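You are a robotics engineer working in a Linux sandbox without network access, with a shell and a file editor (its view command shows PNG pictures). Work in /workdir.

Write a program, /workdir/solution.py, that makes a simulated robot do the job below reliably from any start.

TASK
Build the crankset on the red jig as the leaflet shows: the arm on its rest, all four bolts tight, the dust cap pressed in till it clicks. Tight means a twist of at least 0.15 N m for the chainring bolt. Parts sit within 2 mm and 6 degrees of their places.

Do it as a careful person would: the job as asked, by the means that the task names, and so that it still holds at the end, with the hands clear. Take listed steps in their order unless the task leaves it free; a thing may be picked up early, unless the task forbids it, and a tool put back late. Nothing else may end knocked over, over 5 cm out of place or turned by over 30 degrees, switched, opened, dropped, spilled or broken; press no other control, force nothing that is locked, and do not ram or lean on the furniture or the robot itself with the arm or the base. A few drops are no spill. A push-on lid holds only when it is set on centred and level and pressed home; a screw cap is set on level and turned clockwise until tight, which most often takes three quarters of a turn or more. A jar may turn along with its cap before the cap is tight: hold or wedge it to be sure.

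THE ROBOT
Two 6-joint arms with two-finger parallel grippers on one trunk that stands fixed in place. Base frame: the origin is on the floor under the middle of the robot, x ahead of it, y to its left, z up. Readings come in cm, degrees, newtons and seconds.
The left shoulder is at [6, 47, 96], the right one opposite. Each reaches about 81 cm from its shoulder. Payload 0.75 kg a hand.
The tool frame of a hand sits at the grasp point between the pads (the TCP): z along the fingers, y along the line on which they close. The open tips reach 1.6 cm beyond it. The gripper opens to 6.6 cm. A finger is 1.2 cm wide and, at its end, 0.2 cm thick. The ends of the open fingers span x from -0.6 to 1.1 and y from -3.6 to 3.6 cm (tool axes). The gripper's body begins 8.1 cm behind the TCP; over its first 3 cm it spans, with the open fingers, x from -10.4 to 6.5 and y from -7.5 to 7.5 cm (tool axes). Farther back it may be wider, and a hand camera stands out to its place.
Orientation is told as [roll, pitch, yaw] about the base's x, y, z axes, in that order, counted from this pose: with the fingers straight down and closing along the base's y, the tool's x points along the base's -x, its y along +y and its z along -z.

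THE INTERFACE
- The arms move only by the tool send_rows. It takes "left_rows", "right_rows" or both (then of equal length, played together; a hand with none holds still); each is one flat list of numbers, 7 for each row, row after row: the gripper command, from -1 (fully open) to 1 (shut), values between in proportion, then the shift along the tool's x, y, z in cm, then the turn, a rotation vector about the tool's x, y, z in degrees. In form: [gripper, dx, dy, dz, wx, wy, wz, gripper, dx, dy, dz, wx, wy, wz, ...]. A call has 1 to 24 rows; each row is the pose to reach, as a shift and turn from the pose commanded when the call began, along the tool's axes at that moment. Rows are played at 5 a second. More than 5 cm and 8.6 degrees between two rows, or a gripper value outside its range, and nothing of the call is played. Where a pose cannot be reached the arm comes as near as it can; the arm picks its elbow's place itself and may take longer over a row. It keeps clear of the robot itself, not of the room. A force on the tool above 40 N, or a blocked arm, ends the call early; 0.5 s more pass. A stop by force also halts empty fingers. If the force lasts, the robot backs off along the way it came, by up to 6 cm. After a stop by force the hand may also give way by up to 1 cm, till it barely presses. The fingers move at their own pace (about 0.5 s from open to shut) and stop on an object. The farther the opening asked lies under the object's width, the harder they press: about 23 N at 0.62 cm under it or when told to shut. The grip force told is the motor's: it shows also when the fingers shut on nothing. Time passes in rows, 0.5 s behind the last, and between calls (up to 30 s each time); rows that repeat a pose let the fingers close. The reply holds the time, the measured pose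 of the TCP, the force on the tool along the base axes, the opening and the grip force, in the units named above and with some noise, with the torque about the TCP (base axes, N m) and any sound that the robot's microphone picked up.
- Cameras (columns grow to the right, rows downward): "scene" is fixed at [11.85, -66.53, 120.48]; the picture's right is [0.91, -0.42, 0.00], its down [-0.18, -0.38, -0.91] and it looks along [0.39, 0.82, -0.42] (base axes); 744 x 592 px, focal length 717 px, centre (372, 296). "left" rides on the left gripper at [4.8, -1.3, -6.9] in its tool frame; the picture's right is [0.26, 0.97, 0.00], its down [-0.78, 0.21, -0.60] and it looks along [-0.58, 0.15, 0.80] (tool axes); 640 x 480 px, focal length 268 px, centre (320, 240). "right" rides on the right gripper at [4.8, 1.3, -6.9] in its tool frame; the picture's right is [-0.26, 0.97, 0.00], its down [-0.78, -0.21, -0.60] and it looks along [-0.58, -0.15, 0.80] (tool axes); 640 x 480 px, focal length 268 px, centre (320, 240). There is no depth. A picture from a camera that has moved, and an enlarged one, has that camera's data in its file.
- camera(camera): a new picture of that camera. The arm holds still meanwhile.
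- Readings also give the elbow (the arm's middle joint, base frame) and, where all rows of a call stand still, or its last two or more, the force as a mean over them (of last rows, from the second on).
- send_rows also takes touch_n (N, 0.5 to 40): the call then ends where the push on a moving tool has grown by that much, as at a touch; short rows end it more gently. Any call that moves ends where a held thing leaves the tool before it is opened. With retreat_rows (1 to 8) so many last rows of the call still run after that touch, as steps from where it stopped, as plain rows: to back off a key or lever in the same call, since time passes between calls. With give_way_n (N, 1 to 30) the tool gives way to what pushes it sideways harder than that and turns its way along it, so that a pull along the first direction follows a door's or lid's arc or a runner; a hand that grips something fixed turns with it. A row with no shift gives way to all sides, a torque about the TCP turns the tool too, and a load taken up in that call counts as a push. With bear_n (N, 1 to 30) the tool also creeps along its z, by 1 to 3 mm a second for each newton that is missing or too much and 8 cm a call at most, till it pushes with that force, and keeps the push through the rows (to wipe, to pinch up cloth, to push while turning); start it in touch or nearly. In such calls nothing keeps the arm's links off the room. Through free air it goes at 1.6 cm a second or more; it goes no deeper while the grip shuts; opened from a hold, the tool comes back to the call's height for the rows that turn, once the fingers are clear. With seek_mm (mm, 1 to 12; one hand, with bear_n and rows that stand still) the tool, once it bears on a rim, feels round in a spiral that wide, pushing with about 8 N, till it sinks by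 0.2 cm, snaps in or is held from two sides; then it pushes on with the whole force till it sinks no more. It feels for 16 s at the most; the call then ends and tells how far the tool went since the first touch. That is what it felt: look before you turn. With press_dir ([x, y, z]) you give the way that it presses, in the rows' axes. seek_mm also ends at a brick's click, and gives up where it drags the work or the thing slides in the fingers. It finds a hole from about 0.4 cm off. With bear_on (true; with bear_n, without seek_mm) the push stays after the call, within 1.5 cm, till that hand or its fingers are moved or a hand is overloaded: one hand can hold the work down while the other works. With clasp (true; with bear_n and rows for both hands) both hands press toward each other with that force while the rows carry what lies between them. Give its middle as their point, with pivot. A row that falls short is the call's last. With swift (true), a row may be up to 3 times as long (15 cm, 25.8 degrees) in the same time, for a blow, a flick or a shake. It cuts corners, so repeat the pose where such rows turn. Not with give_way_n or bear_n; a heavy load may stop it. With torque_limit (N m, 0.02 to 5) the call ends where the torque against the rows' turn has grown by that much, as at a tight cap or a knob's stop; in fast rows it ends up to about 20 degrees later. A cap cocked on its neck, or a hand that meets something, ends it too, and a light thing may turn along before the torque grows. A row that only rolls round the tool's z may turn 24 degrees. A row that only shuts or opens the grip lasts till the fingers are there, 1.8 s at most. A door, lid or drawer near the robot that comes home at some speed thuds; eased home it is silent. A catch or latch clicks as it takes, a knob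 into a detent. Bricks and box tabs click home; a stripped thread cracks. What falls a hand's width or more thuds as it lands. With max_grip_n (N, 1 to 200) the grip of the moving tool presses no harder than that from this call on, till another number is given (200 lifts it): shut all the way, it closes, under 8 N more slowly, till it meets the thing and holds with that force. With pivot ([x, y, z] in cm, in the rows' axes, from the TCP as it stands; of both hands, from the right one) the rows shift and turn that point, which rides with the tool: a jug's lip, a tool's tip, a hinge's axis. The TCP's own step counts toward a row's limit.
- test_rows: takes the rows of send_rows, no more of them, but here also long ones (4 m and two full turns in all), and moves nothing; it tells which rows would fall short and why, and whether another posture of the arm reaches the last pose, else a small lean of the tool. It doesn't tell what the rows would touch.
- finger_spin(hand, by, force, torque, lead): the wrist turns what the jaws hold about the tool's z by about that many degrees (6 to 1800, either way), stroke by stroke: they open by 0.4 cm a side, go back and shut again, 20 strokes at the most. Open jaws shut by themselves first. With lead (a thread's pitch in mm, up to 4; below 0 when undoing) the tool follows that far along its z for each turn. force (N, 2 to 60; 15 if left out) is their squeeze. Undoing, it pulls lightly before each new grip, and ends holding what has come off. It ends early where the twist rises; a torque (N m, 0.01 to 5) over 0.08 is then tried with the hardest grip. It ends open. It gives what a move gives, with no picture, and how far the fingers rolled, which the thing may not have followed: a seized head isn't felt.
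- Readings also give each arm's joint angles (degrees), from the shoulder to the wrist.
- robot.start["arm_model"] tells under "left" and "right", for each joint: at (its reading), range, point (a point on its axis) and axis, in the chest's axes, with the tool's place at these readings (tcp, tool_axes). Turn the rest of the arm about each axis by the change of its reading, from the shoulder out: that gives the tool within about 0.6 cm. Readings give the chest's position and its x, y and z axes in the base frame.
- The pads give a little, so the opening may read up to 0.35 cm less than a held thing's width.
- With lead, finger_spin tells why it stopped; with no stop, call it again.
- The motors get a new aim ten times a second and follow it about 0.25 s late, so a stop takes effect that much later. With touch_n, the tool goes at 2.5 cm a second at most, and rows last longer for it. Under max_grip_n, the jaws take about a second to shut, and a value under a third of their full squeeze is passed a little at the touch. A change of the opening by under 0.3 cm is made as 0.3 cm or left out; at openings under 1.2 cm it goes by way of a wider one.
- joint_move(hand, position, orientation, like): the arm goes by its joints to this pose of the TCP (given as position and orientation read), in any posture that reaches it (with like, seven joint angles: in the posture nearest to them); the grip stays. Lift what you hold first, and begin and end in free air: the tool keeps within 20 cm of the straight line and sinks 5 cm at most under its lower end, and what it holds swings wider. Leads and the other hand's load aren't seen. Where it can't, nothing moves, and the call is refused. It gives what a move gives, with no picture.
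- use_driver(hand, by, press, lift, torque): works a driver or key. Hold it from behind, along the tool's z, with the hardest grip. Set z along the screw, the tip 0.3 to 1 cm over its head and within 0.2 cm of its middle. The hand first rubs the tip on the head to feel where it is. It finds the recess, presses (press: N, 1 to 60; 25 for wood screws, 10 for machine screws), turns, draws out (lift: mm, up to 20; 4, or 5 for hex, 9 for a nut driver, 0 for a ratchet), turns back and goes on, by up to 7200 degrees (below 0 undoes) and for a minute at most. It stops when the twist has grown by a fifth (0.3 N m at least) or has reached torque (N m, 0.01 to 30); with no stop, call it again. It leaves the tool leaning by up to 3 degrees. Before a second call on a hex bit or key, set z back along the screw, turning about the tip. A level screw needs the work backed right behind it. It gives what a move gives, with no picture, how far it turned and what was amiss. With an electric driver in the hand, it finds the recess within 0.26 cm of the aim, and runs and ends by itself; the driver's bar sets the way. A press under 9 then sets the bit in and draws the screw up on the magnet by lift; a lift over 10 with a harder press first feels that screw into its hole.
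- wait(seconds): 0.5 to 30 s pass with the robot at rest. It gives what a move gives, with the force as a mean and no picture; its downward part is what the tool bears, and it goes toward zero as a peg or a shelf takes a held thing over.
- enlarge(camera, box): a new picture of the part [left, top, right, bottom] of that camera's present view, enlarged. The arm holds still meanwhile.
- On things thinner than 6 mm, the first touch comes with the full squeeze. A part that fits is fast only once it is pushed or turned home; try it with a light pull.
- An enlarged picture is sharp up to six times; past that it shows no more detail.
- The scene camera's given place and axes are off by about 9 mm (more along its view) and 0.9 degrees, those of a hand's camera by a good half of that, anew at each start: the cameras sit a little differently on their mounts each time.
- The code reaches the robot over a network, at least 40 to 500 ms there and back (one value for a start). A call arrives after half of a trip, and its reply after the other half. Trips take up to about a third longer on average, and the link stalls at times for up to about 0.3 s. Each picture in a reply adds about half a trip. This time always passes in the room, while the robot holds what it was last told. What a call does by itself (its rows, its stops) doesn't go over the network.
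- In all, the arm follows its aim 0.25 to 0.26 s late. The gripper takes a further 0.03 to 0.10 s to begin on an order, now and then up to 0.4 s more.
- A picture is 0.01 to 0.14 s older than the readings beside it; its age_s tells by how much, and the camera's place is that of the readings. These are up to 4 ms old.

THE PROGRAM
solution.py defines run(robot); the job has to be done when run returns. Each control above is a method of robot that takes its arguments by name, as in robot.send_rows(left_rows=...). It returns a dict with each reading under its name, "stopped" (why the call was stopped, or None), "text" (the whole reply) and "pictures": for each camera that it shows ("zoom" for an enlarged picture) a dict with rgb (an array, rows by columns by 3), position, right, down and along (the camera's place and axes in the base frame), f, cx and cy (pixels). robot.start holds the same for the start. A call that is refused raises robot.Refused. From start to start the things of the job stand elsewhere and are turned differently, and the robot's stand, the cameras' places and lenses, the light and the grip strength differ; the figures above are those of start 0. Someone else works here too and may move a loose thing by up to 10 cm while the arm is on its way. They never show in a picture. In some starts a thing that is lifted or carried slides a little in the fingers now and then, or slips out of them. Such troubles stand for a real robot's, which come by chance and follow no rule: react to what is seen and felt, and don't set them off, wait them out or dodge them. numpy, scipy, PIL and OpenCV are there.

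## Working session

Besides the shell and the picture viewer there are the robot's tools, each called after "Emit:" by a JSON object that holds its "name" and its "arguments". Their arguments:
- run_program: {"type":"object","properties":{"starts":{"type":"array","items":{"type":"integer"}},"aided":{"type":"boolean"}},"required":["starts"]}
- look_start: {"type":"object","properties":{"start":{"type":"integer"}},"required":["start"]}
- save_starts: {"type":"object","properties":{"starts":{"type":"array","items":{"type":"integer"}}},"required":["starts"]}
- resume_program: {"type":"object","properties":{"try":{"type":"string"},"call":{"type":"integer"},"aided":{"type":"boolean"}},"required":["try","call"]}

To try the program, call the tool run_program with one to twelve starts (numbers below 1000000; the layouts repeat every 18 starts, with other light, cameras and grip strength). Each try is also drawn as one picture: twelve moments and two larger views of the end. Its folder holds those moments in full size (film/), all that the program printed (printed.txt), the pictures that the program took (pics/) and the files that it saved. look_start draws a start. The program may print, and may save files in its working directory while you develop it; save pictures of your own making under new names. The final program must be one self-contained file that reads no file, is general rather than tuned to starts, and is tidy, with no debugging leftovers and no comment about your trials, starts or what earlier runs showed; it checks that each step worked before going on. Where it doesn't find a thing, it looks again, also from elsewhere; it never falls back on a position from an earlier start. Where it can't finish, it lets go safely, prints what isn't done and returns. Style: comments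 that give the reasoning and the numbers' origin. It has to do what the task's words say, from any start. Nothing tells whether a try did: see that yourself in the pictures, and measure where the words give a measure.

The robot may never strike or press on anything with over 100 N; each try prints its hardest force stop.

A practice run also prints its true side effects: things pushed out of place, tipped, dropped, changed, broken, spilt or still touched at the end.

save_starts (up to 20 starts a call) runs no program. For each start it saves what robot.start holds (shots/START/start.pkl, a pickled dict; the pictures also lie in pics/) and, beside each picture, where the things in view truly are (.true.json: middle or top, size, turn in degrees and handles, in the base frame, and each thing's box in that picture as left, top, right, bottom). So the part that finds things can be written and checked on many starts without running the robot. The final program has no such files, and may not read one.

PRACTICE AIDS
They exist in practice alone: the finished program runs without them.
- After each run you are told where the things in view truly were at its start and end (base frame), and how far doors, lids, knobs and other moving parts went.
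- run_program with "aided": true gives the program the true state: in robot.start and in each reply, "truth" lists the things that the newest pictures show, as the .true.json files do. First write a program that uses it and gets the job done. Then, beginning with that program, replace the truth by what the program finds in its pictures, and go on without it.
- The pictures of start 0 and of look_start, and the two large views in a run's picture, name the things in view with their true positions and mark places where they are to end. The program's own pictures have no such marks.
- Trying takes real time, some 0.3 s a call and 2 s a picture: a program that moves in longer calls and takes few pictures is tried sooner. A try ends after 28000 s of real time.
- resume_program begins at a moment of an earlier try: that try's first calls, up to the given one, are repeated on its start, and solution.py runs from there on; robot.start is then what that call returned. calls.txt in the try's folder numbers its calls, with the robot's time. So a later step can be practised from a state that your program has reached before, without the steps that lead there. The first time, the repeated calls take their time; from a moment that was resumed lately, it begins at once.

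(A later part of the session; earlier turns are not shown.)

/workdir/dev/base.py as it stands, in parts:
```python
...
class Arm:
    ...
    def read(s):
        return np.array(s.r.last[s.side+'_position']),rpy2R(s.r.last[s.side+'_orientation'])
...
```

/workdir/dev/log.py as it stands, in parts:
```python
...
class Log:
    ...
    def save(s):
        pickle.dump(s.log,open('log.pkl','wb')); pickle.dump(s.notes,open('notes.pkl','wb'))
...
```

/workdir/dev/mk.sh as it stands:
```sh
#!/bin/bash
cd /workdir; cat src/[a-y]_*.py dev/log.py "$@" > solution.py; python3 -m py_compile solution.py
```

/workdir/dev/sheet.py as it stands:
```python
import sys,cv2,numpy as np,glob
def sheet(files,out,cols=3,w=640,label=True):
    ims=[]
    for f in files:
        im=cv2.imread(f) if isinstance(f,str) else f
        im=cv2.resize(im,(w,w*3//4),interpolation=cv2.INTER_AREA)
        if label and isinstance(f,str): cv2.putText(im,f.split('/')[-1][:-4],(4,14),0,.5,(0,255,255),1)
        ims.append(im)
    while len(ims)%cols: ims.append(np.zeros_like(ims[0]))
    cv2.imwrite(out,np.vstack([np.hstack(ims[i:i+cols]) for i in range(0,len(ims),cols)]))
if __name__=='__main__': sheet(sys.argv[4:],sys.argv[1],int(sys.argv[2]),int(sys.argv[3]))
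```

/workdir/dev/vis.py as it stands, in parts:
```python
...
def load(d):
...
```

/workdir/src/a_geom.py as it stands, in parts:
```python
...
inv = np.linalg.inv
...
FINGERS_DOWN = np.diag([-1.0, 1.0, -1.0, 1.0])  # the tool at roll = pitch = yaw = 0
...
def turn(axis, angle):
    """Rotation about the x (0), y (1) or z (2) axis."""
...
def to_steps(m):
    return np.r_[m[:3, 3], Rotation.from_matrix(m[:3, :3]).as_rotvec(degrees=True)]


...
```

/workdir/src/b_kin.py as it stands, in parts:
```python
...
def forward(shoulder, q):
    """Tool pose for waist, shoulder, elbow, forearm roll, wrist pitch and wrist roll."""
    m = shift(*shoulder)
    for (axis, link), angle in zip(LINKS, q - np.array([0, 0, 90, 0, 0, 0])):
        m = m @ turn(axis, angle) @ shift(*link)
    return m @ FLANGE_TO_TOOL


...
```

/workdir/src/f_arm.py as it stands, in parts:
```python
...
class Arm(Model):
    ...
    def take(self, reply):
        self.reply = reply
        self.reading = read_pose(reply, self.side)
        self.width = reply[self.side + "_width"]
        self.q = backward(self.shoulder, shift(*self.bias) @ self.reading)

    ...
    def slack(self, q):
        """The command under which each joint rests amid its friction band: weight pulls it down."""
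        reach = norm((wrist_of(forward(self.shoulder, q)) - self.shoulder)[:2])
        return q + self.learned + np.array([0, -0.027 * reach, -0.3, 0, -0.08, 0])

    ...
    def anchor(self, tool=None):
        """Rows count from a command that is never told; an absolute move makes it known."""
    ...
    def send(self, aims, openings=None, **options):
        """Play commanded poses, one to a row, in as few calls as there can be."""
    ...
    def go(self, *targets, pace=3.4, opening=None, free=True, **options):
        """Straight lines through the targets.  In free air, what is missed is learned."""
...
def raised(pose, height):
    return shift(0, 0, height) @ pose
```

View /workdir/start0/pics/000_scene.png

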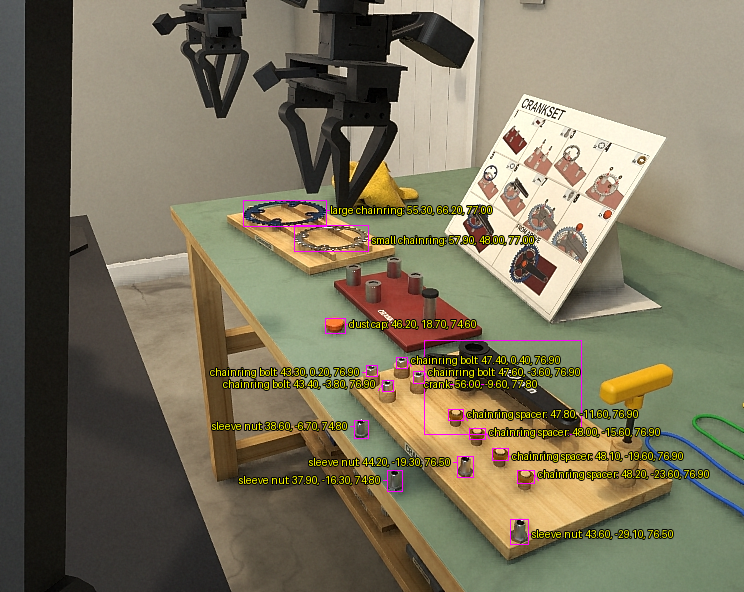

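```bash
cd /workdir && python3 - <<'E'
exec(open('dev/off.py').read())
N=pickle.load(open('runs/008_start10/notes.pkl','rb'))
q0=np.array([-30,52,45,0,70,0.]); sh=np.array([6,47,96.])
P0=forward(sh,q0)
for n in N:
    if n[0]=='x':
        d=forward(sh,q0+n[3])[:3,3]-P0[:3,3]; d=turn(2,30)[:3,:3]@d
        print('%-5s'%n[1],'%5.2f'%n[2][np.abs(n[2]).argmax()],n[3],d*10,np.array(n[5]))
E
```

```text
rest  -0.00 [-0.05 -0.51  0.63 -0.12 -0.02  0.09] [-1.65 -0.94  1.72] [-12.1   7.7  -2.7]
rest  -0.00 [-0.06 -0.51  0.54 -0.12  0.07  0.08] [-1.6  -1.02  2.22] [-11.7   6.8  -2.7]
rest  -0.00 [-0.05 -0.46  0.42 -0.12  0.14  0.09] [-1.43 -0.92  2.32] [-10.4   6.5  -2.3]
sq     0.60 [-0.03 -0.39  0.24 -0.12 -0.16  0.11] [ 0.17 -0.69  2.82] [-1.1 -0.6  3.2]
sq    -0.60 [-0.04 -0.41  0.33 -0.04 -0.22  0.17] [ 0.07 -0.52  2.62] [-5.7  2.9 -3.3]
sq     0.60 [-0.04 -0.48  0.27 -0.04 -0.09  0.17] [-0.01 -0.57  3.62] [-1.6  0.9  2.3]
sq    -0.60 [-0.04 -0.45  0.15  0.07  0.1   0.13] [-0.21 -0.22  3.82] [-6.7  3.8 -3.2]
sq     0.60 [-0.03 -0.27  0.02  0.07  0.24  0.14] [-0.49 -0.15  2.52] [-18.5  10.6  -1.3]
sq    -0.60 [-0.05 -0.11 -0.81 -0.04  0.82  0.16] [ 0.62 -0.67  5.42] [-10.1   6.3  -3.1]
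sq     0.60 [-0.   -0.08 -0.3  -0.13  0.28  0.14] [ 0.38 -0.46  2.42] [-8.5  4.2 -0.2]
sq    -0.60 [-0.02 -0.13 -0.12 -0.04  0.25  0.19] [-0.16 -0.31  1.92] [ 20.1 -11.8  -1.1]
sq2    1.20 [ 0.01 -0.15  0.94 -0.05 -0.29  0.22] [-2.6  -0.1  -3.78] [-10.2   6.9  -0.6]
sq2   -1.20 [-0.01 -0.36  0.64 -0.04  0.12  0.2 ] [-2.41 -0.22 -0.08] [ 2.6 -1.8 -6.4]
sq2    1.20 [-0.05 -0.14  0.53 -0.01  0.12  0.05] [-2.3  -0.62 -1.68] [-12.7   7.2   2.1]
sq2   -1.20 [-0.01 -0.31  0.47  0.06  0.04  0.16] [-1.53  0.06  0.52] [ 7.5 -4.5 -4.9]
sq2    1.20 [-0.01 -0.08  0.16  0.17 -0.18  0.13] [0.1  0.42 0.02] [0.  0.9 4.9]
sq2   -1.20 [-0.04 -0.05 -0.52  0.07  0.57  0.13] [ 0.23 -0.2   3.22] [ 0.5  1.1 -6.2]
sq2    1.20 [-0.03 -0.02  0.2   0.07 -0.28  0.14] [ 0.18 -0.11 -0.78] [ 5.7 -2.5  2.5]
sq2   -1.20 [-0.05 -0.01  0.22 -0.01  0.09  0.06] [-1.18 -0.55 -1.28] [ 4.9 -2.5 -6.8]
st4    0.06 [-0.03 -0.1   0.22 -0.04 -0.22  0.18] [ 0.02 -0.43 -0.08] [-0.5  0.9 -2.3]
st4    0.12 [-0.06 -0.11  0.2   0.07 -0.19  0.11] [ 0.02 -0.43  0.12] [-3.1  1.2 -3.6]
st4    0.18 [-0.06 -0.11  0.19  0.07 -0.18  0.11] [ 0.02 -0.43  0.22] [-2.2  2.9 -3. ]
st4    0.24 [-0.02 -0.21  0.51  0.06 -0.2   0.15] [-1.03 -0.   -0.68] [16.9 -8.7  0. ]
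st4    0.30 [-0.02 -0.25  0.6   0.06 -0.25  0.16] [-1.17  0.03 -0.68] [16.1 -8.6  0.4]
st4    0.36 [-0.04 -0.24  0.61  0.07  0.03  0.13] [-2.19 -0.21 -1.08] [ 2.4 -1.3 -1.8]
st4    0.42 [-0.04 -0.21  0.52  0.07  0.19  0.13] [-2.41 -0.22 -0.98] [-1.6  1.8 -3.3]
st4    0.48 [-0.04 -0.33  0.72  0.07  0.01  0.13] [-2.41 -0.22 -0.78] [-2.7  1.4 -2.2]
st4    0.42 [-0.05 -0.29  0.62  0.07  0.06  0.13] [-2.27 -0.26 -0.68] [-1.1  1.1 -1.7]
st4    0.36 [-0.05 -0.25  0.52  0.07  0.14  0.12] [-2.14 -0.29 -0.48] [-1.6  1.3 -1.4]
st4    0.30 [-0.05 -0.26  0.5   0.07  0.15  0.12] [-2.14 -0.29 -0.38] [-1.5  0.2 -1.8]
st4    0.24 [-0.04 -0.23  0.44  0.07  0.19  0.13] [-2.05 -0.24 -0.28] [-0.4  0.4 -0.9]
st4    0.18 [-0.04 -0.27  0.23  0.07  0.54  0.14] [-2.32 -0.17  1.12] [-11.9   7.4  -3.5]
st4    0.12 [-0.04 -0.28  0.29 -0.02  0.19  0.07] [-1.37 -0.43  1.12] [ 8.3 -5.1  0.3]
st4    0.06 [-0.03 -0.25  0.24 -0.02  0.21  0.07] [-1.28 -0.38  1.12] [ 2.5 -1.5  0.3]
st4    0.00 [-0.   -0.24  0.2  -0.13  0.25  0.14] [-1.23 -0.46  1.22] [-5.8  2.5 -2.1]
st4   -0.06 [-0.01 -0.34 -0.21 -0.13  0.46  0.13] [-0.15 -0.53  4.62] [-13.1   8.   -1.2]
st4   -0.12 [-0.02 -0.31  0.22 -0.04 -0.22  0.19] [ 0.33 -0.37  2.12] [13.4 -7.8  0.9]
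st4   -0.18 [-0.05 -0.32  0.26  0.07 -0.23  0.12] [ 0.28 -0.28  2.12] [ 3.2 -1.2 -0.8]
st4   -0.24 [-0.05 -0.33  0.25  0.07 -0.22  0.12] [ 0.28 -0.28  2.22] [ 3.2 -1.1 -0.9]
st4   -0.30 [-0.05 -0.33  0.25  0.07 -0.22  0.12] [ 0.28 -0.28  2.22] [ 3.4 -2.5 -0.5]
st4   -0.36 [-0.05 -0.33  0.23  0.07 -0.2   0.12] [ 0.28 -0.28  2.32] [ 3.  -1.1  0. ]
st4   -0.42 [-0.04 -0.29  0.06  0.07 -0.07  0.14] [ 0.45 -0.18  2.82] [-13.2   7.   -3. ]
st4   -0.48 [-0.04 -0.26 -0.05  0.07  0.    0.13] [ 0.59 -0.22  3.02] [-12.9   7.7  -3.6]
st4    0.00 [-0.04 -0.34  0.41  0.07 -0.37  0.13] [ 0.15 -0.25  1.52] [15.4 -8.8  0.8]
st2    0.15 [-0.05 -0.26  0.24  0.07 -0.18  0.12] [ 0.06 -0.3   1.52] [ 7.1 -4.4 -0.4]
st2    0.30 [-0.04 -0.28  0.83  0.07 -0.45  0.13] [-1.38 -0.2  -1.58] [15.7 -8.7  0.8]
st2    0.45 [-0.03 -0.22  0.71  0.07 -0.18  0.14] [-1.88 -0.14 -1.68] [ 4.8 -3.2 -0.9]
st2    0.60 [-0.03 -0.27  0.83  0.07 -0.16  0.14] [-2.37 -0.08 -1.98] [13.8 -8.   1.2]
st2    0.75 [-0.05 -0.29  1.11  0.07 -0.32  0.12] [-2.94 -0.3  -3.28] [ 4.3 -2.6 -1.6]
st2    0.90 [-0.05 -0.43  1.59  0.07 -0.55  0.12] [-3.89 -0.26 -4.38] [15.7 -9.6  0.9]
st2    1.05 [-0.04 -0.43  1.84  0.07 -0.61  0.13] [-4.74 -0.18 -5.88] [ 6.6 -5.  -1.4]
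st2    1.20 [-0.05 -0.3   1.74  0.07 -0.44  0.12] [-5.14 -0.29 -6.78] [16.5 -8.5  0.7]
st2    1.05 [-0.05 -0.3   1.74  0.07 -0.44  0.12] [-5.14 -0.29 -6.78] [ 6.2 -3.6 -1.7]
st2    0.90 [-0.05 -0.34  1.71  0.07 -0.17  0.13] [-5.86 -0.25 -6.38] [-9.7  5.6 -3.2]
st2    0.75 [-0.04 -0.38  1.35  0.07  0.13  0.13] [-5.33 -0.17 -4.08] [-10.6   6.2  -2.7]
st2    0.60 [-0.01 -0.45  1.02 -0.13  0.03  0.13] [-3.51 -0.51 -1.28] [-13.2   7.4  -2.4]
st2    0.45 [ 0.01 -0.36  0.76 -0.05  0.2   0.22] [-3.18 -0.09 -0.78] [ 2.  -1.6 -0.7]
st2    0.30 [-0.04 -0.38  0.76  0.07  0.12  0.13] [-2.86 -0.25 -0.58] [-8.5  5.9 -2. ]
st2    0.15 [-0.04 -0.43  0.26  0.07  0.36  0.13] [-1.6  -0.22  2.72] [-15.4   9.1  -2.3]
st2    0.00 [-0.03 -0.32  0.08 -0.12 -0.06  0.12] [ 0.4  -0.68  3.02] [ 7.  -3.7 -0.1]
st2   -0.15 [-0.03 -0.31  0.04 -0.12 -0.03  0.11] [ 0.45 -0.77  3.12] [-1.  -0.2 -1. ]
st2   -0.30 [-0.04 -0.43  0.2  -0.12  0.03  0.1 ] [-0.22 -0.81  3.42] [-12.6   7.1  -2.8]
st2   -0.45 [-0.02 -0.31 -0.16 -0.04  0.18  0.19] [ 0.55 -0.36  4.22] [-1.3  0.7 -0.2]
st2   -0.60 [-0.02 -0.32 -0.19 -0.04  0.21  0.19] [ 0.55 -0.36  4.42] [-10.5   5.1  -2.9]
st2   -0.75 [-0.04 -0.42 -0.41 -0.12  0.22  0.1 ] [ 1.52 -0.83  6.72] [-10.4   5.2  -1.7]
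st2   -0.90 [-0.02 -0.39 -0.97 -0.13  0.46  0.12] [ 2.9  -0.62  9.62] [-1.1  1.6  0.2]
st2   -1.05 [-0.04 -0.39 -0.96 -0.04  0.24  0.17] [ 3.57 -0.58  9.72] [-7.6  3.2 -2.3]
st2   -1.20 [-0.04 -0.44 -1.04  0.17 -0.02  0.1 ] [ 4.87  0.17 11.02] [ 4.2 -1.8  1.3]
st2    0.00 [-0.06 -0.34  0.64 -0.03 -0.6   0.14] [-0.   -0.79  0.32] [14.8 -9.5  0. ]
st3    0.06 [-0.06 -0.32  0.59 -0.04 -0.46  0.15] [-0.27 -0.72  0.32] [-0.2  0.8 -2.1]
st3    0.12 [-0.05 -0.37  0.66 -0.04 -0.49  0.16] [-0.41 -0.68  0.42] [-3.2  1.6 -3.1]
st3    0.18 [-0.05 -0.38  0.65 -0.04 -0.48  0.16] [-0.41 -0.68  0.52] [ 4.2 -1.7 -1.5]
st3    0.24 [-0.05 -0.38  0.64 -0.04 -0.46  0.16] [-0.41 -0.68  0.62] [ 3.3 -2.5 -1.6]
st3    0.30 [-0.05 -0.39  0.63 -0.04 -0.44  0.16] [-0.41 -0.68  0.72] [10.5 -6.1 -0.3]
st3    0.36 [-0.05 -0.37  0.58 -0.04 -0.31  0.16] [-0.68 -0.61  0.72] [-7.2  3.1 -2.5]
st3    0.42 [-0.02 -0.37  0.57  0.55 -0.3   0.18] [-0.68  1.59  0.82] [-1.7  1.  -1.1]
st3    0.48 [-0.01 -0.46  0.73  0.55 -0.48  0.18] [-0.6   1.64  0.92] [ 9.7 -5.4  0.9]
st3    0.42 [-0.01 -0.46  0.73  0.55 -0.48  0.18] [-0.6   1.64  0.92] [ 0.5 -0.1 -1.7]
st3    0.36 [-0.01 -0.46  0.72  0.55 -0.46  0.19] [-0.6   1.64  1.02] [ 2.8 -1.3 -0.2]
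st3    0.30 [-0.02 -0.45  0.7   0.25 -0.45  0.18] [-0.58  0.61  1.02] [-3.3  2.5 -0.7]
st3    0.24 [-0.03 -0.44  0.66  0.25 -0.42  0.18] [-0.53  0.52  1.12] [-4.3  3.1 -1.2]
st3    0.18 [-0.03 -0.45  0.65  0.25 -0.41  0.18] [-0.53  0.52  1.22] [-3.1  1.9 -1.8]
st3    0.12 [-0.03 -0.45  0.64  0.25 -0.39  0.18] [-0.53  0.52  1.32] [-3.7  1.2 -1.5]
st3    0.06 [-0.03 -0.41  0.54  0.25 -0.33  0.17] [-0.39  0.48  1.42] [-2.9  1.6 -1.6]
st3    0.00 [-0.03 -0.41  0.53  0.25 -0.32  0.17] [-0.39  0.48  1.52] [-2.6  2.  -2.2]
st3   -0.06 [-0.03 -0.43  0.5   0.25 -0.27  0.17] [-0.39  0.48  1.82] [-2.5  0.7 -1.5]
st3   -0.12 [-0.03 -0.54  0.74 -0.04 -0.49  0.18] [-0.42 -0.46  1.82] [-0.4  0.5 -0.5]
st3   -0.18 [-0.03 -0.54  0.74 -0.04 -0.49  0.18] [-0.42 -0.46  1.82] [ 4.7 -2.5  0.6]
st3   -0.24 [-0.03 -0.52  0.67 -0.04 -0.45  0.19] [-0.34 -0.41  1.92] [-1.4  1.   0.1]
st3   -0.30 [-0.03 -0.52  0.67 -0.04 -0.45  0.19] [-0.34 -0.41  1.92] [-1.5  0.6 -1.5]
st3   -0.36 [-0.03 -0.51  0.63 -0.04 -0.42  0.18] [-0.29 -0.5   2.02] [-1.9  0.9  0.1]
st3   -0.42 [-0.03 -0.48  0.6  -0.34 -0.42  0.19] [-0.23 -1.39  1.92] [ 1.7 -0.1 -0.3]
st3   -0.48 [-0.   -0.47  0.56 -0.45 -0.39  0.25] [-0.18 -1.48  2.02] [-1.6  0.  -0.5]
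st3    0.00 [-0.   -0.48  0.55 -0.45 -0.37  0.25] [-0.18 -1.48  2.12] [-1.1 -0.2 -0.4]
away  -3.00 [ 1.83 -2.14 -2.28  1.95  2.75  1.48] [ 1.74 26.19 34.62] [ 2.1 -0.1 -5.1]
rep    0.00 [ 0.18 -1.28  0.36  0.17 -0.07  0.11] [ 0.79  2.44 11.72] [-4.8  3.3  1.4]
away  -3.00 [ 2.01 -2.97 -0.85  1.82  2.04  1.97] [-0.28 27.69 35.52] [ 3.  -1.2 -6. ]
rep    0.00 [ 0.21 -1.27  0.11  0.21 -0.14 -0.06] [ 1.97  3.   13.12] [ 1.5 -0.7  3.9]
away  -3.00 [ 1.91 -2.27 -2.22  1.96  2.9   1.86] [ 1.1  27.1  35.52] [ 1.9 -0.2 -6.3]
rep    0.00 [-0.06 -1.51  0.68  0.31 -0.67 -0.07] [ 1.85  0.39 12.72] [ 3.8 -1.4  4.4]
away  -3.00 [ 1.93 -2.34 -1.83  1.83  2.7   1.62] [ 0.45 26.83 34.12] [ 1.9 -0.1 -5.9]
rep    0.00 [ 0.17 -1.16 -0.13  0.2  -0.22 -0.  ] [ 2.99  2.43 13.42] [ 3.7 -1.9  3.1]
away  -3.00 [ 2.02 -2.05 -2.78  1.7   2.85  2.03] [ 3.05 27.53 36.62] [15.9 -8.5 -2. ]
rep    0.00 [ 0.3  -1.21 -0.   -0.19  0.01  0.36] [ 1.81  2.68 13.02] [ 2.4 -1.8  3.6]
away  -3.00 [ 1.95 -2.16 -2.14  1.94  2.61  1.89] [ 1.66 27.53 34.12] [ 2.3 -1.6 -5.9]
rep    0.00 [ 0.05 -1.19 -0.05  0.12  0.04 -0.08] [ 1.86  0.98 13.12] [ 3.  -1.3  4. ]
away  -3.00 [ 2.13 -1.96 -2.53  1.72  3.01  2.04] [ 1.46 28.69 34.02] [ 1.3 -0.9 -6.6]
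rep    0.00 [ 0.15 -1.13  0.02  0.07 -0.09  0.12] [ 1.95  1.83 12.12] [ 2.8 -1.5  3.9]
away  -3.00 [ 1.99 -2.66 -1.29  1.75  2.08  1.87] [ 0.92 27.22 34.82] [ 2.3 -1.9 -5.8]
rep    0.00 [ 0.14 -1.41  0.53  0.04 -0.42  0.22] [ 1.46  1.67 12.32] [ 3.2 -1.8  3.4]
```

```bash
cd /workdir && cat > /tmp/t.py <<'E'
exec(open('dev/off.py').read())
Lg=pickle.load(open('runs/008_start10/log.pkl','rb'))
N=[n for n in pickle.load(open('runs/008_start10/notes.pkl','rb')) if n[0]=='x']
R=[r for n,k,r in Lg if n=='send_rows'][-len(N):]
q0=np.array([-30,52,45,0,70,0.]); sh=np.array([6,47,96.])
def jac(q):
    T=forward(sh,q); J=[]
    for j in range(6):
        T2=forward(sh,q+np.eye(6)[j]*.01); J.append(np.r_[(T2-T)[:3,3]/100/np.radians(.01),to_steps(T2@inv(T))[3:]/.01])
    return np.array(J)
print(R[5]['text'])
for n,r in list(zip(N,R))[:100]:
    tau=-jac(q0+n[3])@np.r_[r['left_contact_force'],r['left_ft_torque']]
    if n[1] in('rest','st3','sq','st4'):print('%-5s'%n[1],'%5.2f'%n[2][np.abs(n[2]).argmax()],n[3],tau,n[4])
E
python3 /tmp/t.py
```

```text
time: 9.8
left_position: [59.32, 16.15, 86.99]
left_orientation: [0.0, -13.3, -30.2]
left_contact_force: [-1.6, 0.9, 2.3]
left_ft_torque: [0.25, 0.2, -0.03]
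left_width: 6.59
left_grip_force: 0.0
left_joint angles: [30.0, 51.7, 0.0, 45.0, 0.1, 70.1, -0.2]
left_elbow: [29.62, 33.4, 109.89]
right_position: [40.99, -32.59, 100.42]
right_orientation: [-0.3, 0.7, 0.2]
right_contact_force: [0.9, -0.4, 0.6]
right_ft_torque: [-0.02, 0.1, 0.0]
right_width: 6.59
right_grip_force: 0.0
right_joint angles: [22.4, 5.0, 0.0, 94.5, 0.0, 81.3, 22.2]
right_elbow: [13.88, -43.69, 125.39]
left joints allow a turn about the tool's z of: [170.0, -170.0]
chest position: [-0.01, 0.0, 95.99]
chest axes: [[1.0, 0.0, 0.0], [0.0, 1.0, 0.0], [0.0, 0.0, 1.0]]
rest  -0.00 [-0.05 -0.51  0.63 -0.12 -0.02  0.09] [-0.32 -2.72 -3.99 -0.08 -2.66 -0.04] [30.  51.7 45.4  0.2 70.2 -0.2]
rest  -0.00 [-0.06 -0.51  0.54 -0.12  0.07  0.08] [-0.03 -2.67 -3.83  0.01 -2.53  0.02] [30.  51.7 45.3  0.2 70.3 -0.2]
rest  -0.00 [-0.05 -0.46  0.42 -0.12  0.14  0.09] [-0.28 -2.25 -3.33 -0.04 -2.2   0.04] [30.  51.7 45.2  0.2 70.3 -0.2]
sq     0.60 [-0.03 -0.39  0.24 -0.12 -0.16  0.11] [ 0.62  1.67  0.71  0.23 -0.22  0.04] [30.  51.7 45.2  0.2 69.8 -0.2]
sq    -0.60 [-0.04 -0.41  0.33 -0.04 -0.22  0.17] [ 0.19 -2.37 -2.36  0.15 -1.15  0.04] [30.  51.7 45.2  0.1 69.8 -0.2]
sq     0.60 [-0.04 -0.48  0.27 -0.04 -0.09  0.17] [ 0.04  0.95  0.07 -0.11 -0.55 -0.06] [30.  51.7 45.   0.1 70.1 -0.2]
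sq    -0.60 [-0.04 -0.45  0.15  0.07  0.1   0.13] [ 0.05 -2.43 -2.63  0.1  -1.41  0.01] [30.  51.7 44.8 -0.1 70.3 -0.2]
sq     0.60 [-0.03 -0.27  0.02  0.07  0.24  0.14] [ 0.06 -2.53 -5.13 -0.09 -3.99 -0.03] [30.  51.9 44.8 -0.1 70.3 -0.2]
sq    -0.60 [-0.05 -0.11 -0.81 -0.04  0.82  0.16] [-0.24 -2.73 -3.53 -0.17 -2.22 -0.02] [30.  52.  44.   0.1 70.9 -0.2]
sq     0.60 [-0.   -0.08 -0.3  -0.13  0.28  0.14] [ 0.36 -0.76 -2.01  0.02 -1.63 -0.  ] [30.  52.  44.6  0.1 70.3 -0.2]
sq    -0.60 [-0.02 -0.13 -0.12 -0.04  0.25  0.19] [ 0.13  1.27  4.79 -0.02  4.29 -0.04] [30.  52.  44.7  0.1 70.4 -0.2]
st4    0.06 [-0.03 -0.1   0.22 -0.04 -0.22  0.18] [-0.34 -1.24 -0.74  0.01 -0.02  0.03] [30.  52.  45.1  0.  69.9 -0.2]
st4    0.12 [-0.06 -0.11  0.2   0.07 -0.19  0.11] [ 0.31 -2.25 -1.72  0.21 -0.53  0.03] [30.  52.  45.1  0.  69.9 -0.2]
st4    0.18 [-0.06 -0.11  0.19  0.07 -0.18  0.11] [-0.87 -1.9  -1.55 -0.19 -0.53  0.02] [30.  52.  45.   0.  69.9 -0.2]
st4    0.24 [-0.02 -0.21  0.51  0.06 -0.2   0.15] [-0.59  1.53  4.16 -0.08  3.44  0.05] [30.  52.  45.3  0.  69.9 -0.2]
st4    0.30 [-0.02 -0.25  0.6   0.06 -0.25  0.16] [-0.37  1.76  4.18  0.02  3.36  0.03] [30.  52.  45.3  0.  69.9 -0.2]
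st4    0.36 [-0.04 -0.24  0.61  0.07  0.03  0.13] [-0.02 -0.63  0.24 -0.    0.67 -0.03] [30.  51.9 45.3  0.  70.2 -0.2]
st4    0.42 [-0.04 -0.21  0.52  0.07  0.19  0.13] [-0.48 -2.01 -1.42 -0.11 -0.35  0.02] [30.  51.9 45.3  0.  70.3 -0.2]
st4    0.48 [-0.04 -0.33  0.72  0.07  0.01  0.13] [ 0.1  -1.39 -1.21  0.08 -0.44 -0.01] [30.  51.9 45.3  0.  70.3 -0.2]
st4    0.42 [-0.05 -0.29  0.62  0.07  0.06  0.13] [-0.25 -0.95 -0.7  -0.05 -0.13  0.01] [30.  51.9 45.3  0.  70.3 -0.2]
st4    0.36 [-0.05 -0.25  0.52  0.07  0.14  0.12] [-0.19 -0.83 -0.73  0.   -0.23  0.01] [30.  51.9 45.3  0.  70.3 -0.2]
st4    0.30 [-0.05 -0.26  0.5   0.07  0.15  0.12] [ 0.33 -1.02 -0.72  0.15 -0.13  0.03] [30.  51.9 45.2 -0.1 70.3 -0.2]
st4    0.24 [-0.04 -0.23  0.44  0.07  0.19  0.13] [-0.11 -0.41 -0.24  0.03  0.05  0.03] [30.  51.9 45.2 -0.1 70.3 -0.2]
st4    0.18 [-0.04 -0.27  0.23  0.07  0.54  0.14] [-0.3  -3.18 -4.16 -0.05 -2.61  0.03] [30.  51.9 45.  -0.1 70.7 -0.2]
st4    0.12 [-0.04 -0.28  0.29 -0.02  0.19  0.07] [ 0.16  0.8   2.07 -0.03  1.62 -0.02] [30.  51.9 45.   0.1 70.4 -0.2]
st4    0.06 [-0.03 -0.25  0.24 -0.02  0.21  0.07] [ 0.01  0.26  0.59 -0.1   0.39 -0.  ] [30.  51.9 45.   0.1 70.4 -0.2]
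st4    0.00 [-0.   -0.24  0.2  -0.13  0.25  0.14] [ 0.47 -1.86 -2.15  0.06 -1.3  -0.04] [30.  51.9 45.   0.1 70.4 -0.2]
st4   -0.06 [-0.01 -0.34 -0.21 -0.13  0.46  0.13] [-0.24 -1.94 -3.74 -0.16 -2.87 -0.01] [30.  51.9 44.4  0.1 70.7 -0.2]
st4   -0.12 [-0.02 -0.31  0.22 -0.04 -0.22  0.19] [0.04 1.79 3.7  0.11 2.87 0.01] [30.  51.9 44.9  0.  70.  -0.2]
st4   -0.18 [-0.05 -0.32  0.26  0.07 -0.23  0.12] [-0.33 -0.26  0.42  0.02  0.54  0.01] [30.  51.9 44.9  0.  70.  -0.2]
st4   -0.24 [-0.05 -0.33  0.25  0.07 -0.22  0.12] [-0.42 -0.32  0.39 -0.06  0.54  0.03] [30.  51.9 44.9  0.  70.  -0.2]
st4   -0.30 [-0.05 -0.33  0.25  0.07 -0.22  0.12] [ 0.31 -0.02  0.7   0.18  0.7   0.  ] [30.  51.9 44.9  0.  70.  -0.2]
st4   -0.36 [-0.05 -0.33  0.23  0.07 -0.2   0.12] [-0.34  0.21  0.65  0.02  0.53  0.03] [30.  51.9 44.9  0.  70.  -0.2]
st4   -0.42 [-0.04 -0.29  0.06  0.07 -0.07  0.14] [ 0.34 -2.92 -4.17  0.18 -2.75  0.01] [30.  51.9 44.8  0.  70.1 -0.2]
st4   -0.48 [-0.04 -0.26 -0.05  0.07  0.    0.13] [-0.1  -3.35 -4.45  0.06 -2.85 -0.01] [30.  51.9 44.8  0.  70.1 -0.2]
st4    0.00 [-0.04 -0.34  0.41  0.07 -0.37  0.13] [-0.08  1.89  4.14  0.05  3.25  0.04] [30.  51.9 45.1  0.  69.9 -0.2]
st3    0.06 [-0.06 -0.32  0.59 -0.04 -0.46  0.15] [-0.38 -1.07 -0.58 -0.07  0.07  0.03] [30.  51.7 45.6  0.1 69.5 -0.2]
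st3    0.12 [-0.05 -0.37  0.66 -0.04 -0.49  0.16] [ 0.15 -1.97 -1.62  0.07 -0.57 -0.01] [30.  51.7 45.5  0.1 69.6 -0.2]
st3    0.18 [-0.05 -0.38  0.65 -0.04 -0.48  0.16] [-0.38 -0.44  0.6  -0.1   0.87 -0.01] [30.  51.7 45.5  0.1 69.6 -0.2]
st3    0.24 [-0.05 -0.38  0.64 -0.04 -0.46  0.16] [ 0.26 -0.54  0.47  0.13  0.79  0.06] [30.  51.7 45.5  0.1 69.6 -0.2]
st3    0.30 [-0.05 -0.39  0.63 -0.04 -0.44  0.16] [0.   0.92 2.69 0.02 2.32 0.01] [30.  51.7 45.5  0.1 69.6 -0.2]
st3    0.36 [-0.05 -0.37  0.58 -0.04 -0.31  0.16] [ 0.56 -2.01 -2.41  0.12 -1.37 -0.  ] [30.  51.7 45.6  0.1 69.7 -0.2]
st3    0.42 [-0.02 -0.37  0.57  0.55 -0.3   0.18] [-0.02 -0.72 -0.69  0.13 -0.29  0.04] [30.  51.7 45.5 -0.6 69.7 -0.2]
st3    0.48 [-0.01 -0.46  0.73  0.55 -0.48  0.18] [-0.11  1.35  2.65  0.06  1.96  0.04] [30.  51.7 45.5 -0.6 69.7 -0.2]
st3    0.42 [-0.01 -0.46  0.73  0.55 -0.48  0.18] [-0.1  -0.92 -0.39  0.07  0.1   0.02] [30.  51.7 45.5 -0.6 69.7 -0.2]
st3    0.36 [-0.01 -0.46  0.72  0.55 -0.46  0.19] [-0.15  0.11  0.6  -0.    0.54  0.  ] [30.  51.7 45.5 -0.6 69.7 -0.2]
st3    0.30 [-0.02 -0.45  0.7   0.25 -0.45  0.18] [-0.32 -0.61 -0.99 -0.19 -0.63 -0.02] [30.  51.7 45.5 -0.3 69.7 -0.2]
st3    0.24 [-0.03 -0.44  0.66  0.25 -0.42  0.18] [-0.34 -1.08 -1.48 -0.17 -0.93 -0.01] [30.  51.7 45.5 -0.3 69.7 -0.2]
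st3    0.18 [-0.03 -0.45  0.65  0.25 -0.41  0.18] [-0.07 -1.24 -1.26 -0.1  -0.58 -0.01] [30.  51.7 45.5 -0.3 69.7 -0.2]
st3    0.12 [-0.03 -0.45  0.64  0.25 -0.39  0.18] [ 0.51 -1.09 -1.21  0.11 -0.62 -0.02] [30.  51.6 45.5 -0.3 69.7 -0.2]
st3    0.06 [-0.03 -0.41  0.54  0.25 -0.33  0.17] [ 0.03 -1.11 -1.13 -0.07 -0.53 -0.01] [30.  51.6 45.5 -0.3 69.7 -0.2]
st3    0.00 [-0.03 -0.41  0.53  0.25 -0.32  0.17] [-0.29 -1.48 -1.34 -0.16 -0.56  0.  ] [30.  51.6 45.5 -0.3 69.7 -0.2]
st3   -0.06 [-0.03 -0.43  0.5   0.25 -0.27  0.17] [ 0.42 -1.02 -0.96  0.03 -0.42 -0.05] [30.  51.6 45.4 -0.3 69.7 -0.2]
st3   -0.12 [-0.03 -0.54  0.74 -0.04 -0.49  0.18] [-0.12 -0.4  -0.35 -0.14 -0.18 -0.04] [30.  51.6 45.4  0.1 69.7 -0.2]
st3   -0.18 [-0.03 -0.54  0.74 -0.04 -0.49  0.18] [-0.12  0.76  1.34 -0.11  0.96 -0.02] [30.  51.6 45.4  0.1 69.7 -0.2]
st3   -0.24 [-0.03 -0.52  0.67 -0.04 -0.45  0.19] [-0.09 -0.1  -0.37 -0.1  -0.33 -0.03] [30.  51.6 45.4  0.1 69.7 -0.2]
st3   -0.30 [-0.03 -0.52  0.67 -0.04 -0.45  0.19] [ 0.13 -1.05 -0.87  0.01 -0.36  0.  ] [30.  51.6 45.4  0.1 69.7 -0.2]
st3   -0.36 [-0.03 -0.51  0.63 -0.04 -0.42  0.18] [ 0.11 -0.1  -0.42 -0.05 -0.37 -0.02] [30.  51.6 45.4  0.1 69.7 -0.2]
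st3   -0.42 [-0.03 -0.48  0.6  -0.34 -0.42  0.19] [-0.44 -0.1   0.19 -0.26  0.23 -0.06] [30.  51.6 45.4  0.4 69.7 -0.2]
st3   -0.48 [-0.   -0.47  0.56 -0.45 -0.39  0.25] [ 0.51 -0.41 -0.47  0.03 -0.27 -0.05] [30.  51.6 45.4  0.4 69.7 -0.2]
st3    0.00 [-0.   -0.48  0.55 -0.45 -0.37  0.25] [ 0.47 -0.11 -0.12  0.14  0.03 -0.02] [30.  51.6 45.4  0.4 69.7 -0.2]
```

```bash
cd /workdir && cat > dev/e6.py <<'E'
def run(robot):
    robot=Log(robot)
    try:
        L=Arm(robot,'left'); L.anchor(); E=np.eye(6)
        var=int(abs(robot.start['left_position'][0])*100)%1000
        robot.notes.append(('var',var))
        for q0 in (np.array([-30,52,45,0,70,0.]),np.array([-30,36,78,0,40,0.])):
            P=forward(L.shoulder,q0); L.go(raised(P,5),P); L.learned*=0; c0=L.slack(q0)
            def note(tag,c): robot.notes.append(('x',tag,c,L.q-q0,np.array(L.reply['left_joint angles'])[[0,1,3,4,5,6]],L.reply['left_contact_force'],L.reply['time'],L.reading[:3,3]-P[:3,3]))
            def cmd(tag,*cs,**o):
                L.send([forward(L.shoulder,c0+c) for c in cs],**o); note(tag,cs[-1])
            def jm(tag,c):
                aim=forward(L.shoulder,c0+c); a=Rotation.from_matrix((aim@FINGERS_DOWN)[:3,:3]).as_euler('xyz',degrees=True)
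                L.take(robot.joint_move(hand='left',position=aim[:3,3].tolist(),orientation=a.tolist(),like=list(L.reply['left_joint angles']))); L.aim=aim; note(tag,c)
            for i in range(8): cmd('tiny',E[0]*.001*(i+1))
            for i in range(8): cmd('roll',E[5]*.5*(-1)**i)
            for i in range(8): cmd('sq',E[1]*1.2*(-1)**i)
            for i in range(8): cmd('sq3',*[E[1]*1.2*(-1)**i]*3)
            for i in range(8): jm('jsq',E[1]*1.2*(-1)**i)
            for k in [*range(1,7),*range(5,-7,-1)]: jm('jst3',E[3]*.08*k)
            for i in range(8): cmd('big',*[E[2]*3*(-1)**i*t for t in (0,.5,1)])
    finally: robot.save()
E
dev/mk.sh dev/e6.py
```

```text
(no output)
```

Emit:
{"name": "run_program", "arguments": {"starts": [10]}}

```text
start 10: the program ran to its end; ended at 136 s after 135 calls; force stops 0; side effects: none; picture: runs/009_start10/film.png
truly, at the start (base frame, cm): small chainring middle [46.5, 26.9, 77.0], turned -88.0 degrees; large chainring middle [45.8, 45.3, 77.0], turned -88.0 degrees; crank middle [49.8, -30.0, 77.8], turned -89.0 degrees; sleeve nut middle [38.1, -13.2, 74.8], turned -62.0 degrees; chainring spacer middle [41.6, -31.9, 76.9], turned -89.0 degrees; sleeve nut middle [33.8, -22.6, 74.8], turned 139.0 degrees; chainring spacer middle [41.7, -35.9, 76.9], turned -89.0 degrees; sleeve nut middle [35.6, -38.2, 76.5], turned -78.0 degrees; chainring spacer middle [41.8, -39.9, 76.9], turned -89.0 degrees; sleeve nut middle [33.5, -9.9, 74.8], turned -22.0 degrees; chainring spacer middle [41.9, -43.9, 76.9], turned -89.0 degrees; dust cap middle [38.0, -7.1, 74.6], turned 103.0 degrees; chainring bolt middle [37.2, -20.0, 76.9], turned -89.0 degrees; chainring bolt middle [37.3, -24.0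, 76.9], turned -89.0 degrees; chainring bolt middle [41.4, -19.9, 76.9], turned -89.0 degrees; chainring bolt middle [41.5, -23.9, 76.9], turned -89.0 degrees
truly, at the end (base frame, cm): small chainring middle [46.5, 26.9, 77.0], turned -88.0 degrees; large chainring middle [45.8, 45.3, 77.0], turned -88.0 degrees; crank middle [49.8, -30.0, 77.8], turned -89.0 degrees; sleeve nut middle [38.1, -13.2, 74.8], turned -62.0 degrees; chainring spacer middle [41.6, -31.9, 76.9], turned -89.0 degrees; sleeve nut middle [33.8, -22.6, 74.8], turned 139.0 degrees; chainring spacer middle [41.7, -35.9, 76.9], turned -89.0 degrees; sleeve nut middle [35.6, -38.2, 76.5], turned -78.0 degrees; chainring spacer middle [41.8, -39.9, 76.9], turned -89.0 degrees; sleeve nut middle [33.5, -9.9, 74.8], turned -22.0 degrees; chainring spacer middle [41.9, -43.9, 76.9], turned -89.0 degrees; dust cap middle [38.0, -7.1, 74.6], turned 103.0 degrees; chainring bolt middle [37.2, -20.0, 76.9], turned -89.0 degrees; chainring bolt middle [37.3, -24.0, 76.9], turned -89.0 degrees; chainring bolt middle [41.4, -19.9, 76.9], turned -89.0 degrees; chainring bolt middle [41.5, -23.9, 76.9], turned -89.0 degrees
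```

```bash
cd /workdir && cat > /tmp/t.py <<'E'
exec(open('dev/off.py').read())
N=[n for n in pickle.load(open('runs/009_start10/notes.pkl','rb')) if n[0]=='x']
h=len(N)//2; t=0
for a,b in zip(N[:h],N[h:]):
    print('%-5s'%a[1],'%5.2f'%a[2][np.abs(a[2]).argmax()],'%.1f'%(a[6]-t),end=' '); t=a[6]
    for n in (a,b): print(' '.join('%5.1f'%x for x in n[4]),'F %5.1f %4.1f'%(n[5][0]*.866-n[5][1]*.5,n[5][2]),'|',end=' ')
    print()
E
python3 /tmp/t.py
```

```text
tiny   0.00 5.4  30.0  51.8  45.4   0.0  70.1  -0.1 F  -4.6 -1.5 |  30.0  35.9  78.1  -0.3  40.4   0.2 F  -8.9 -2.2 | 
tiny   0.00 0.9  30.0  51.8  45.4  -0.1  70.1  -0.1 F  -1.5 -1.7 |  30.0  35.9  78.0   0.0  40.4  -0.1 F  -7.6 -1.3 | 
tiny   0.00 0.8  30.0  51.8  45.4  -0.1  70.1  -0.1 F  -0.5 -0.8 |  30.0  35.9  78.0   0.0  40.5  -0.1 F  -8.2 -1.4 | 
tiny   0.00 0.9  30.0  51.8  45.4  -0.1  70.1  -0.1 F  -0.5 -0.4 |  30.0  35.9  78.0   0.0  40.5  -0.1 F  -5.3 -1.0 | 
tiny   0.01 0.9  30.0  51.8  45.3  -0.1  70.1  -0.1 F  -0.5 -0.5 |  30.0  35.9  77.9   0.0  40.5  -0.1 F  -6.7 -2.0 | 
tiny   0.01 0.8  30.0  51.8  45.3  -0.1  70.1  -0.1 F  -0.2 -1.6 |  30.0  35.9  77.9   0.0  40.5  -0.1 F  -5.0 -0.9 | 
tiny   0.01 0.9  30.0  51.8  45.3  -0.1  70.1  -0.1 F   0.4 -1.0 |  30.0  35.9  77.9   0.0  40.5  -0.1 F  -5.2 -0.8 | 
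tiny   0.01 0.9  30.0  51.8  45.3  -0.1  70.1  -0.1 F  -0.2 -0.8 |  30.0  35.9  77.8   0.0  40.5  -0.1 F  -5.5 -0.9 | 
roll   0.50 0.8  30.0  51.8  45.3  -0.1  70.0  -0.3 F   1.5  0.1 |  30.0  35.9  77.8   0.0  40.1  -0.3 F   9.8 -0.2 | 
roll  -0.50 0.9  30.0  51.8  44.9   0.0  70.4   0.4 F -15.6 -2.2 |  30.0  35.9  77.9   0.2  40.2   0.2 F   7.1 -0.1 | 
roll   0.50 0.9  30.0  51.8  45.1   0.0  69.9  -0.5 F  14.7  2.8 |  30.0  35.9  77.9   0.0  40.2  -0.2 F   3.2 -1.2 | 
roll  -0.50 0.9  30.0  51.7  45.3   0.0  69.8   0.2 F  16.9  0.6 |  30.0  35.9  77.9   0.0  40.1   0.5 F   0.8 -0.1 | 
roll   0.50 0.8  30.0  51.7  45.3   0.1  70.2  -0.3 F  -5.5 -2.3 |  30.0  35.9  77.9   0.2  40.1  -0.7 F   3.7 -0.1 | 
roll  -0.50 0.9  30.0  51.7  45.3   0.1  70.1   0.0 F  -0.7 -0.3 |  30.0  35.9  77.9   0.1  39.9   0.3 F   8.3  0.8 | 
roll   0.50 0.9  30.0  51.7  45.3   0.1  69.9  -0.2 F   5.1 -0.8 |  30.0  35.9  77.9  -0.3  40.1   0.3 F  -4.3 -1.3 | 
roll  -0.50 0.9  30.0  51.7  44.6   0.0  70.6   0.2 F -18.6 -2.1 |  30.0  35.9  77.9  -0.2  40.1   0.3 F   3.7  0.2 | 
sq     1.20 1.0  30.0  52.5  44.6  -0.1  70.4   0.2 F -17.5 -0.5 |  30.0  36.3  77.9  -0.3  40.1   0.5 F  -4.2  2.3 | 
sq    -1.20 0.9  30.0  51.8  44.5   0.0  70.4   0.2 F  20.5 -1.7 |  30.0  35.5  77.9  -0.2  40.1   0.1 F  16.8 -2.3 | 
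sq     1.20 0.8  30.0  52.1  45.4   0.0  69.7   0.2 F -12.5  0.5 |  30.1  36.3  78.0  -0.2  40.3   0.3 F  -4.7  2.9 | 
sq    -1.20 0.9  30.0  52.1  45.2   0.0  70.1   0.2 F   3.1 -7.1 |  30.1  36.0  77.9  -0.3  40.3   0.3 F   3.6 -6.5 | 
sq     1.20 0.9  30.0  52.0  45.3  -0.1  69.8   0.2 F   5.0  3.9 |  30.1  36.2  77.9  -0.1  40.0   0.3 F  -1.9  2.5 | 
sq    -1.20 0.8  30.0  52.0  44.9   0.0  70.2   0.2 F   1.9 -6.3 |  30.1  35.5  78.0  -0.1  40.0   0.3 F  15.6 -3.5 | 
sq     1.20 0.9  30.0  52.0  45.4   0.0  69.6   0.2 F   7.0  3.2 |  30.1  36.1  78.2  -0.3  40.1   0.6 F  -7.9  1.4 | 
sq    -1.20 1.0  30.0  51.6  45.5   0.0  69.9   0.2 F  12.9 -3.6 |  30.2  35.7  78.2  -0.4  40.3   0.6 F   3.2 -5.1 | 
sq3    1.20 1.2  30.0  51.9  45.6  -0.1  69.8   0.2 F  -9.6  2.0 |  30.1  36.3  78.1   0.2  40.2  -0.2 F -10.1  1.4 | 
sq3   -1.20 1.3  30.0  51.7  45.6  -0.1  69.8   0.2 F  11.2 -4.4 |  30.1  35.5  78.1  -0.1  40.3   0.3 F  12.2 -3.7 | 
sq3    1.20 1.3  30.0  52.5  45.3   0.0  69.8   0.2 F -21.7 -1.3 |  30.1  36.3  78.1  -0.3  40.2   0.3 F  -7.0  2.3 | 
sq3   -1.20 1.3  30.1  52.0  45.1  -0.2  70.1   0.3 F  12.0 -4.1 |  30.1  35.6  78.1   0.1  40.2  -0.1 F  12.1 -3.0 | 
sq3    1.20 1.2  30.1  52.6  44.9  -0.1  70.2   0.3 F -21.5 -1.9 |  30.1  36.1  78.1  -0.1  39.9  -0.1 F   1.1  3.5 | 
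sq3   -1.20 1.3  30.2  51.7  44.8  -0.3  70.2   0.4 F   9.9 -3.8 |  30.1  35.6  78.1  -0.1  40.5  -0.1 F   2.9 -6.1 | 
sq3    1.20 1.3  30.2  51.7  45.5  -0.1  69.5   0.4 F   2.2  4.8 |  30.1  35.9  78.1   0.2  40.2  -0.2 F   2.1  5.1 | 
sq3   -1.20 1.2  30.2  51.7  44.5  -0.1  70.6   0.0 F  -4.3 -4.8 |  30.1  35.2  78.2   0.1  40.1   0.0 F  14.1 -3.6 | 
jsq    1.20 0.9  30.0  52.2  44.5   0.2  70.2  -0.2 F   2.6  4.6 |  30.1  36.3  78.2   0.0  40.1   0.0 F -10.4  1.2 | 
jsq   -1.20 1.0  30.0  51.6  45.0   0.1  69.9  -0.2 F  26.9 -1.6 |  30.1  36.0  78.0   0.1  40.5  -0.1 F   1.3 -6.5 | 
jsq    1.20 0.9  30.0  52.2  45.2   0.1  70.0  -0.2 F -15.7  0.7 |  30.1  36.2  77.9   0.2  40.0  -0.3 F   0.9  4.4 | 
jsq   -1.20 0.9  30.0  52.2  44.8   0.1  70.6  -0.2 F   3.1 -6.4 |  30.1  35.9  77.9   0.3  40.3  -0.4 F   5.1 -7.2 | 
jsq    1.20 0.9  30.0  52.1  44.9   0.1  70.1  -0.2 F  -1.3  2.9 |  30.0  36.3  77.9   0.1  40.1  -0.4 F  -6.9  2.0 | 
jsq   -1.20 1.0  30.0  51.9  44.9   0.1  70.1  -0.2 F  16.2 -4.5 |  30.0  35.8  77.9   0.0  40.3  -0.1 F   7.9 -6.3 | 
jsq    1.20 0.9  30.0  52.2  45.0   0.1  69.9  -0.2 F -10.2  1.4 |  30.0  36.2  77.9  -0.1  40.1  -0.2 F  -1.5  3.9 | 
jsq   -1.20 0.9  30.0  52.3  44.8   0.1  70.5  -0.2 F   2.8 -6.9 |  30.0  35.8  77.9   0.3  40.2  -0.5 F  13.1 -4.8 | 
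jst3   0.08 1.1  30.0  52.0  45.1   0.0  70.0  -0.2 F  -4.7 -3.3 |  30.0  35.7  78.0   0.2  40.1  -0.4 F   3.3 -0.2 | 
jst3   0.16 0.9  30.0  52.0  45.1   0.0  70.1  -0.2 F  -5.6 -2.5 |  30.0  35.7  78.0   0.2  40.1  -0.4 F   2.5  0.5 | 
jst3   0.24 0.8  30.0  52.0  45.1   0.0  70.1  -0.2 F  -4.3 -1.8 |  30.0  35.7  78.0   0.2  40.0  -0.4 F   2.8  0.1 | 
jst3   0.32 0.9  30.0  52.0  45.0  -0.1  70.1  -0.2 F  -3.5 -2.6 |  30.0  35.7  78.0  -0.4  40.0  -0.2 F   1.2 -0.4 | 
jst3   0.40 0.9  30.0  52.0  45.0  -0.1  70.1  -0.2 F  -0.0 -1.0 |  30.0  35.7  78.0  -0.4  40.1  -0.2 F   2.0 -0.5 | 
jst3   0.48 0.8  30.0  52.0  45.0  -0.1  70.1  -0.2 F   0.3 -1.6 |  30.0  35.7  78.0  -0.4  40.1  -0.2 F  -0.2  0.0 | 
jst3   0.40 1.1  30.0  52.0  45.0  -0.1  70.1  -0.2 F   0.4 -1.1 |  30.0  35.7  78.0  -0.4  40.1  -0.2 F  -1.9 -0.4 | 
jst3   0.32 0.9  30.0  52.0  45.0  -0.1  70.1  -0.2 F  -0.1 -1.6 |  30.0  35.7  78.0  -0.4  40.1  -0.2 F  -0.1 -1.1 | 
jst3   0.24 0.8  30.0  52.0  45.0  -0.1  70.1  -0.2 F  -9.0 -3.3 |  30.0  35.7  78.0  -0.4  40.1  -0.1 F  -2.4 -1.0 | 
jst3   0.16 0.9  30.0  52.0  45.0  -0.1  70.1  -0.2 F  -7.7 -2.1 |  30.0  35.7  78.0  -0.4  40.1  -0.1 F  -2.8 -0.3 | 
jst3   0.08 0.9  30.0  52.0  44.9  -0.1  70.1  -0.2 F  -6.7 -1.8 |  30.0  35.7  78.0  -0.4  40.1  -0.1 F  -2.3 -1.2 | 
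jst3   0.00 0.8  30.0  52.0  44.9  -0.1  70.2  -0.2 F  -0.0 -2.3 |  30.0  35.7  77.9  -0.1  40.3   0.0 F  -4.4 -1.4 | 
jst3  -0.08 0.9  30.0  52.0  44.9  -0.1  70.2  -0.2 F  -0.3 -1.3 |  30.0  35.7  77.9  -0.1  40.3   0.0 F   1.2  0.4 | 
jst3  -0.16 0.9  30.0  52.0  44.9   0.2  70.3  -0.2 F  -7.9 -2.7 |  30.0  35.7  77.9  -0.1  40.3   0.0 F   1.3  0.3 | 
jst3  -0.24 0.8  30.0  52.0  44.9   0.3  70.3  -0.2 F  -6.2 -2.7 |  30.0  35.7  78.0   0.4  40.1  -0.2 F   6.0  1.8 | 
jst3  -0.32 0.9  30.0  52.0  44.8   0.3  70.4  -0.2 F -15.2 -2.7 |  30.0  35.7  78.0   0.4  40.1  -0.2 F   5.2  1.3 | 
jst3  -0.40 0.9  30.0  52.0  44.8   0.3  70.4  -0.2 F -12.5 -2.2 |  30.0  35.7  78.0   0.4  40.1  -0.2 F   2.6  0.7 | 
jst3  -0.48 0.8  30.0  52.0  44.8   0.3  70.4  -0.2 F   3.8 -0.1 |  30.0  35.7  78.0   0.4  40.1  -0.2 F   2.8  0.3 | 
big    3.00 1.3  30.0  52.0  47.8   0.1  70.1  -0.2 F  17.2  0.4 |  30.0  35.7  80.7   0.2  40.0  -0.2 F   6.7  0.7 | 
big   -3.00 1.3  30.0  51.9  42.6   0.1  69.9  -0.2 F  -9.5 -4.0 |  30.0  35.7  75.5   0.2  40.1  -0.4 F  -9.8 -1.3 | 
big    3.00 1.2  30.0  51.9  47.7   0.0  70.0  -0.2 F  14.5 -0.5 |  30.0  35.7  80.3   0.0  40.1   0.1 F   5.5  0.6 | 
big   -3.00 1.3  30.0  51.9  41.6   0.1  70.8  -0.2 F -15.3 -2.3 |  30.0  35.7  75.4   0.2  40.1  -0.1 F -10.1 -2.7 | 
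big    3.00 1.3  30.0  51.9  47.5   0.2  70.4  -0.2 F  15.3 -0.1 |  30.0  35.7  80.6   0.2  40.0  -0.3 F   6.5  1.2 | 
big   -3.00 1.2  30.0  51.9  42.1   0.0  70.3  -0.2 F  -1.2  0.0 |  30.0  35.7  75.4   0.2  40.3  -0.2 F -10.4 -1.4 | 
big    3.00 1.3  30.0  51.9  47.9   0.1  69.9  -0.2 F  16.2  1.0 |  30.0  35.7  80.6   0.2  40.1  -0.3 F   7.3  1.1 | 
big   -3.00 1.3  30.0  51.9  42.5  -0.1  70.1  -0.2 F -10.7 -2.8 |  30.0  35.7  75.1   0.0  40.5  -0.1 F -11.1 -1.3 | 
```

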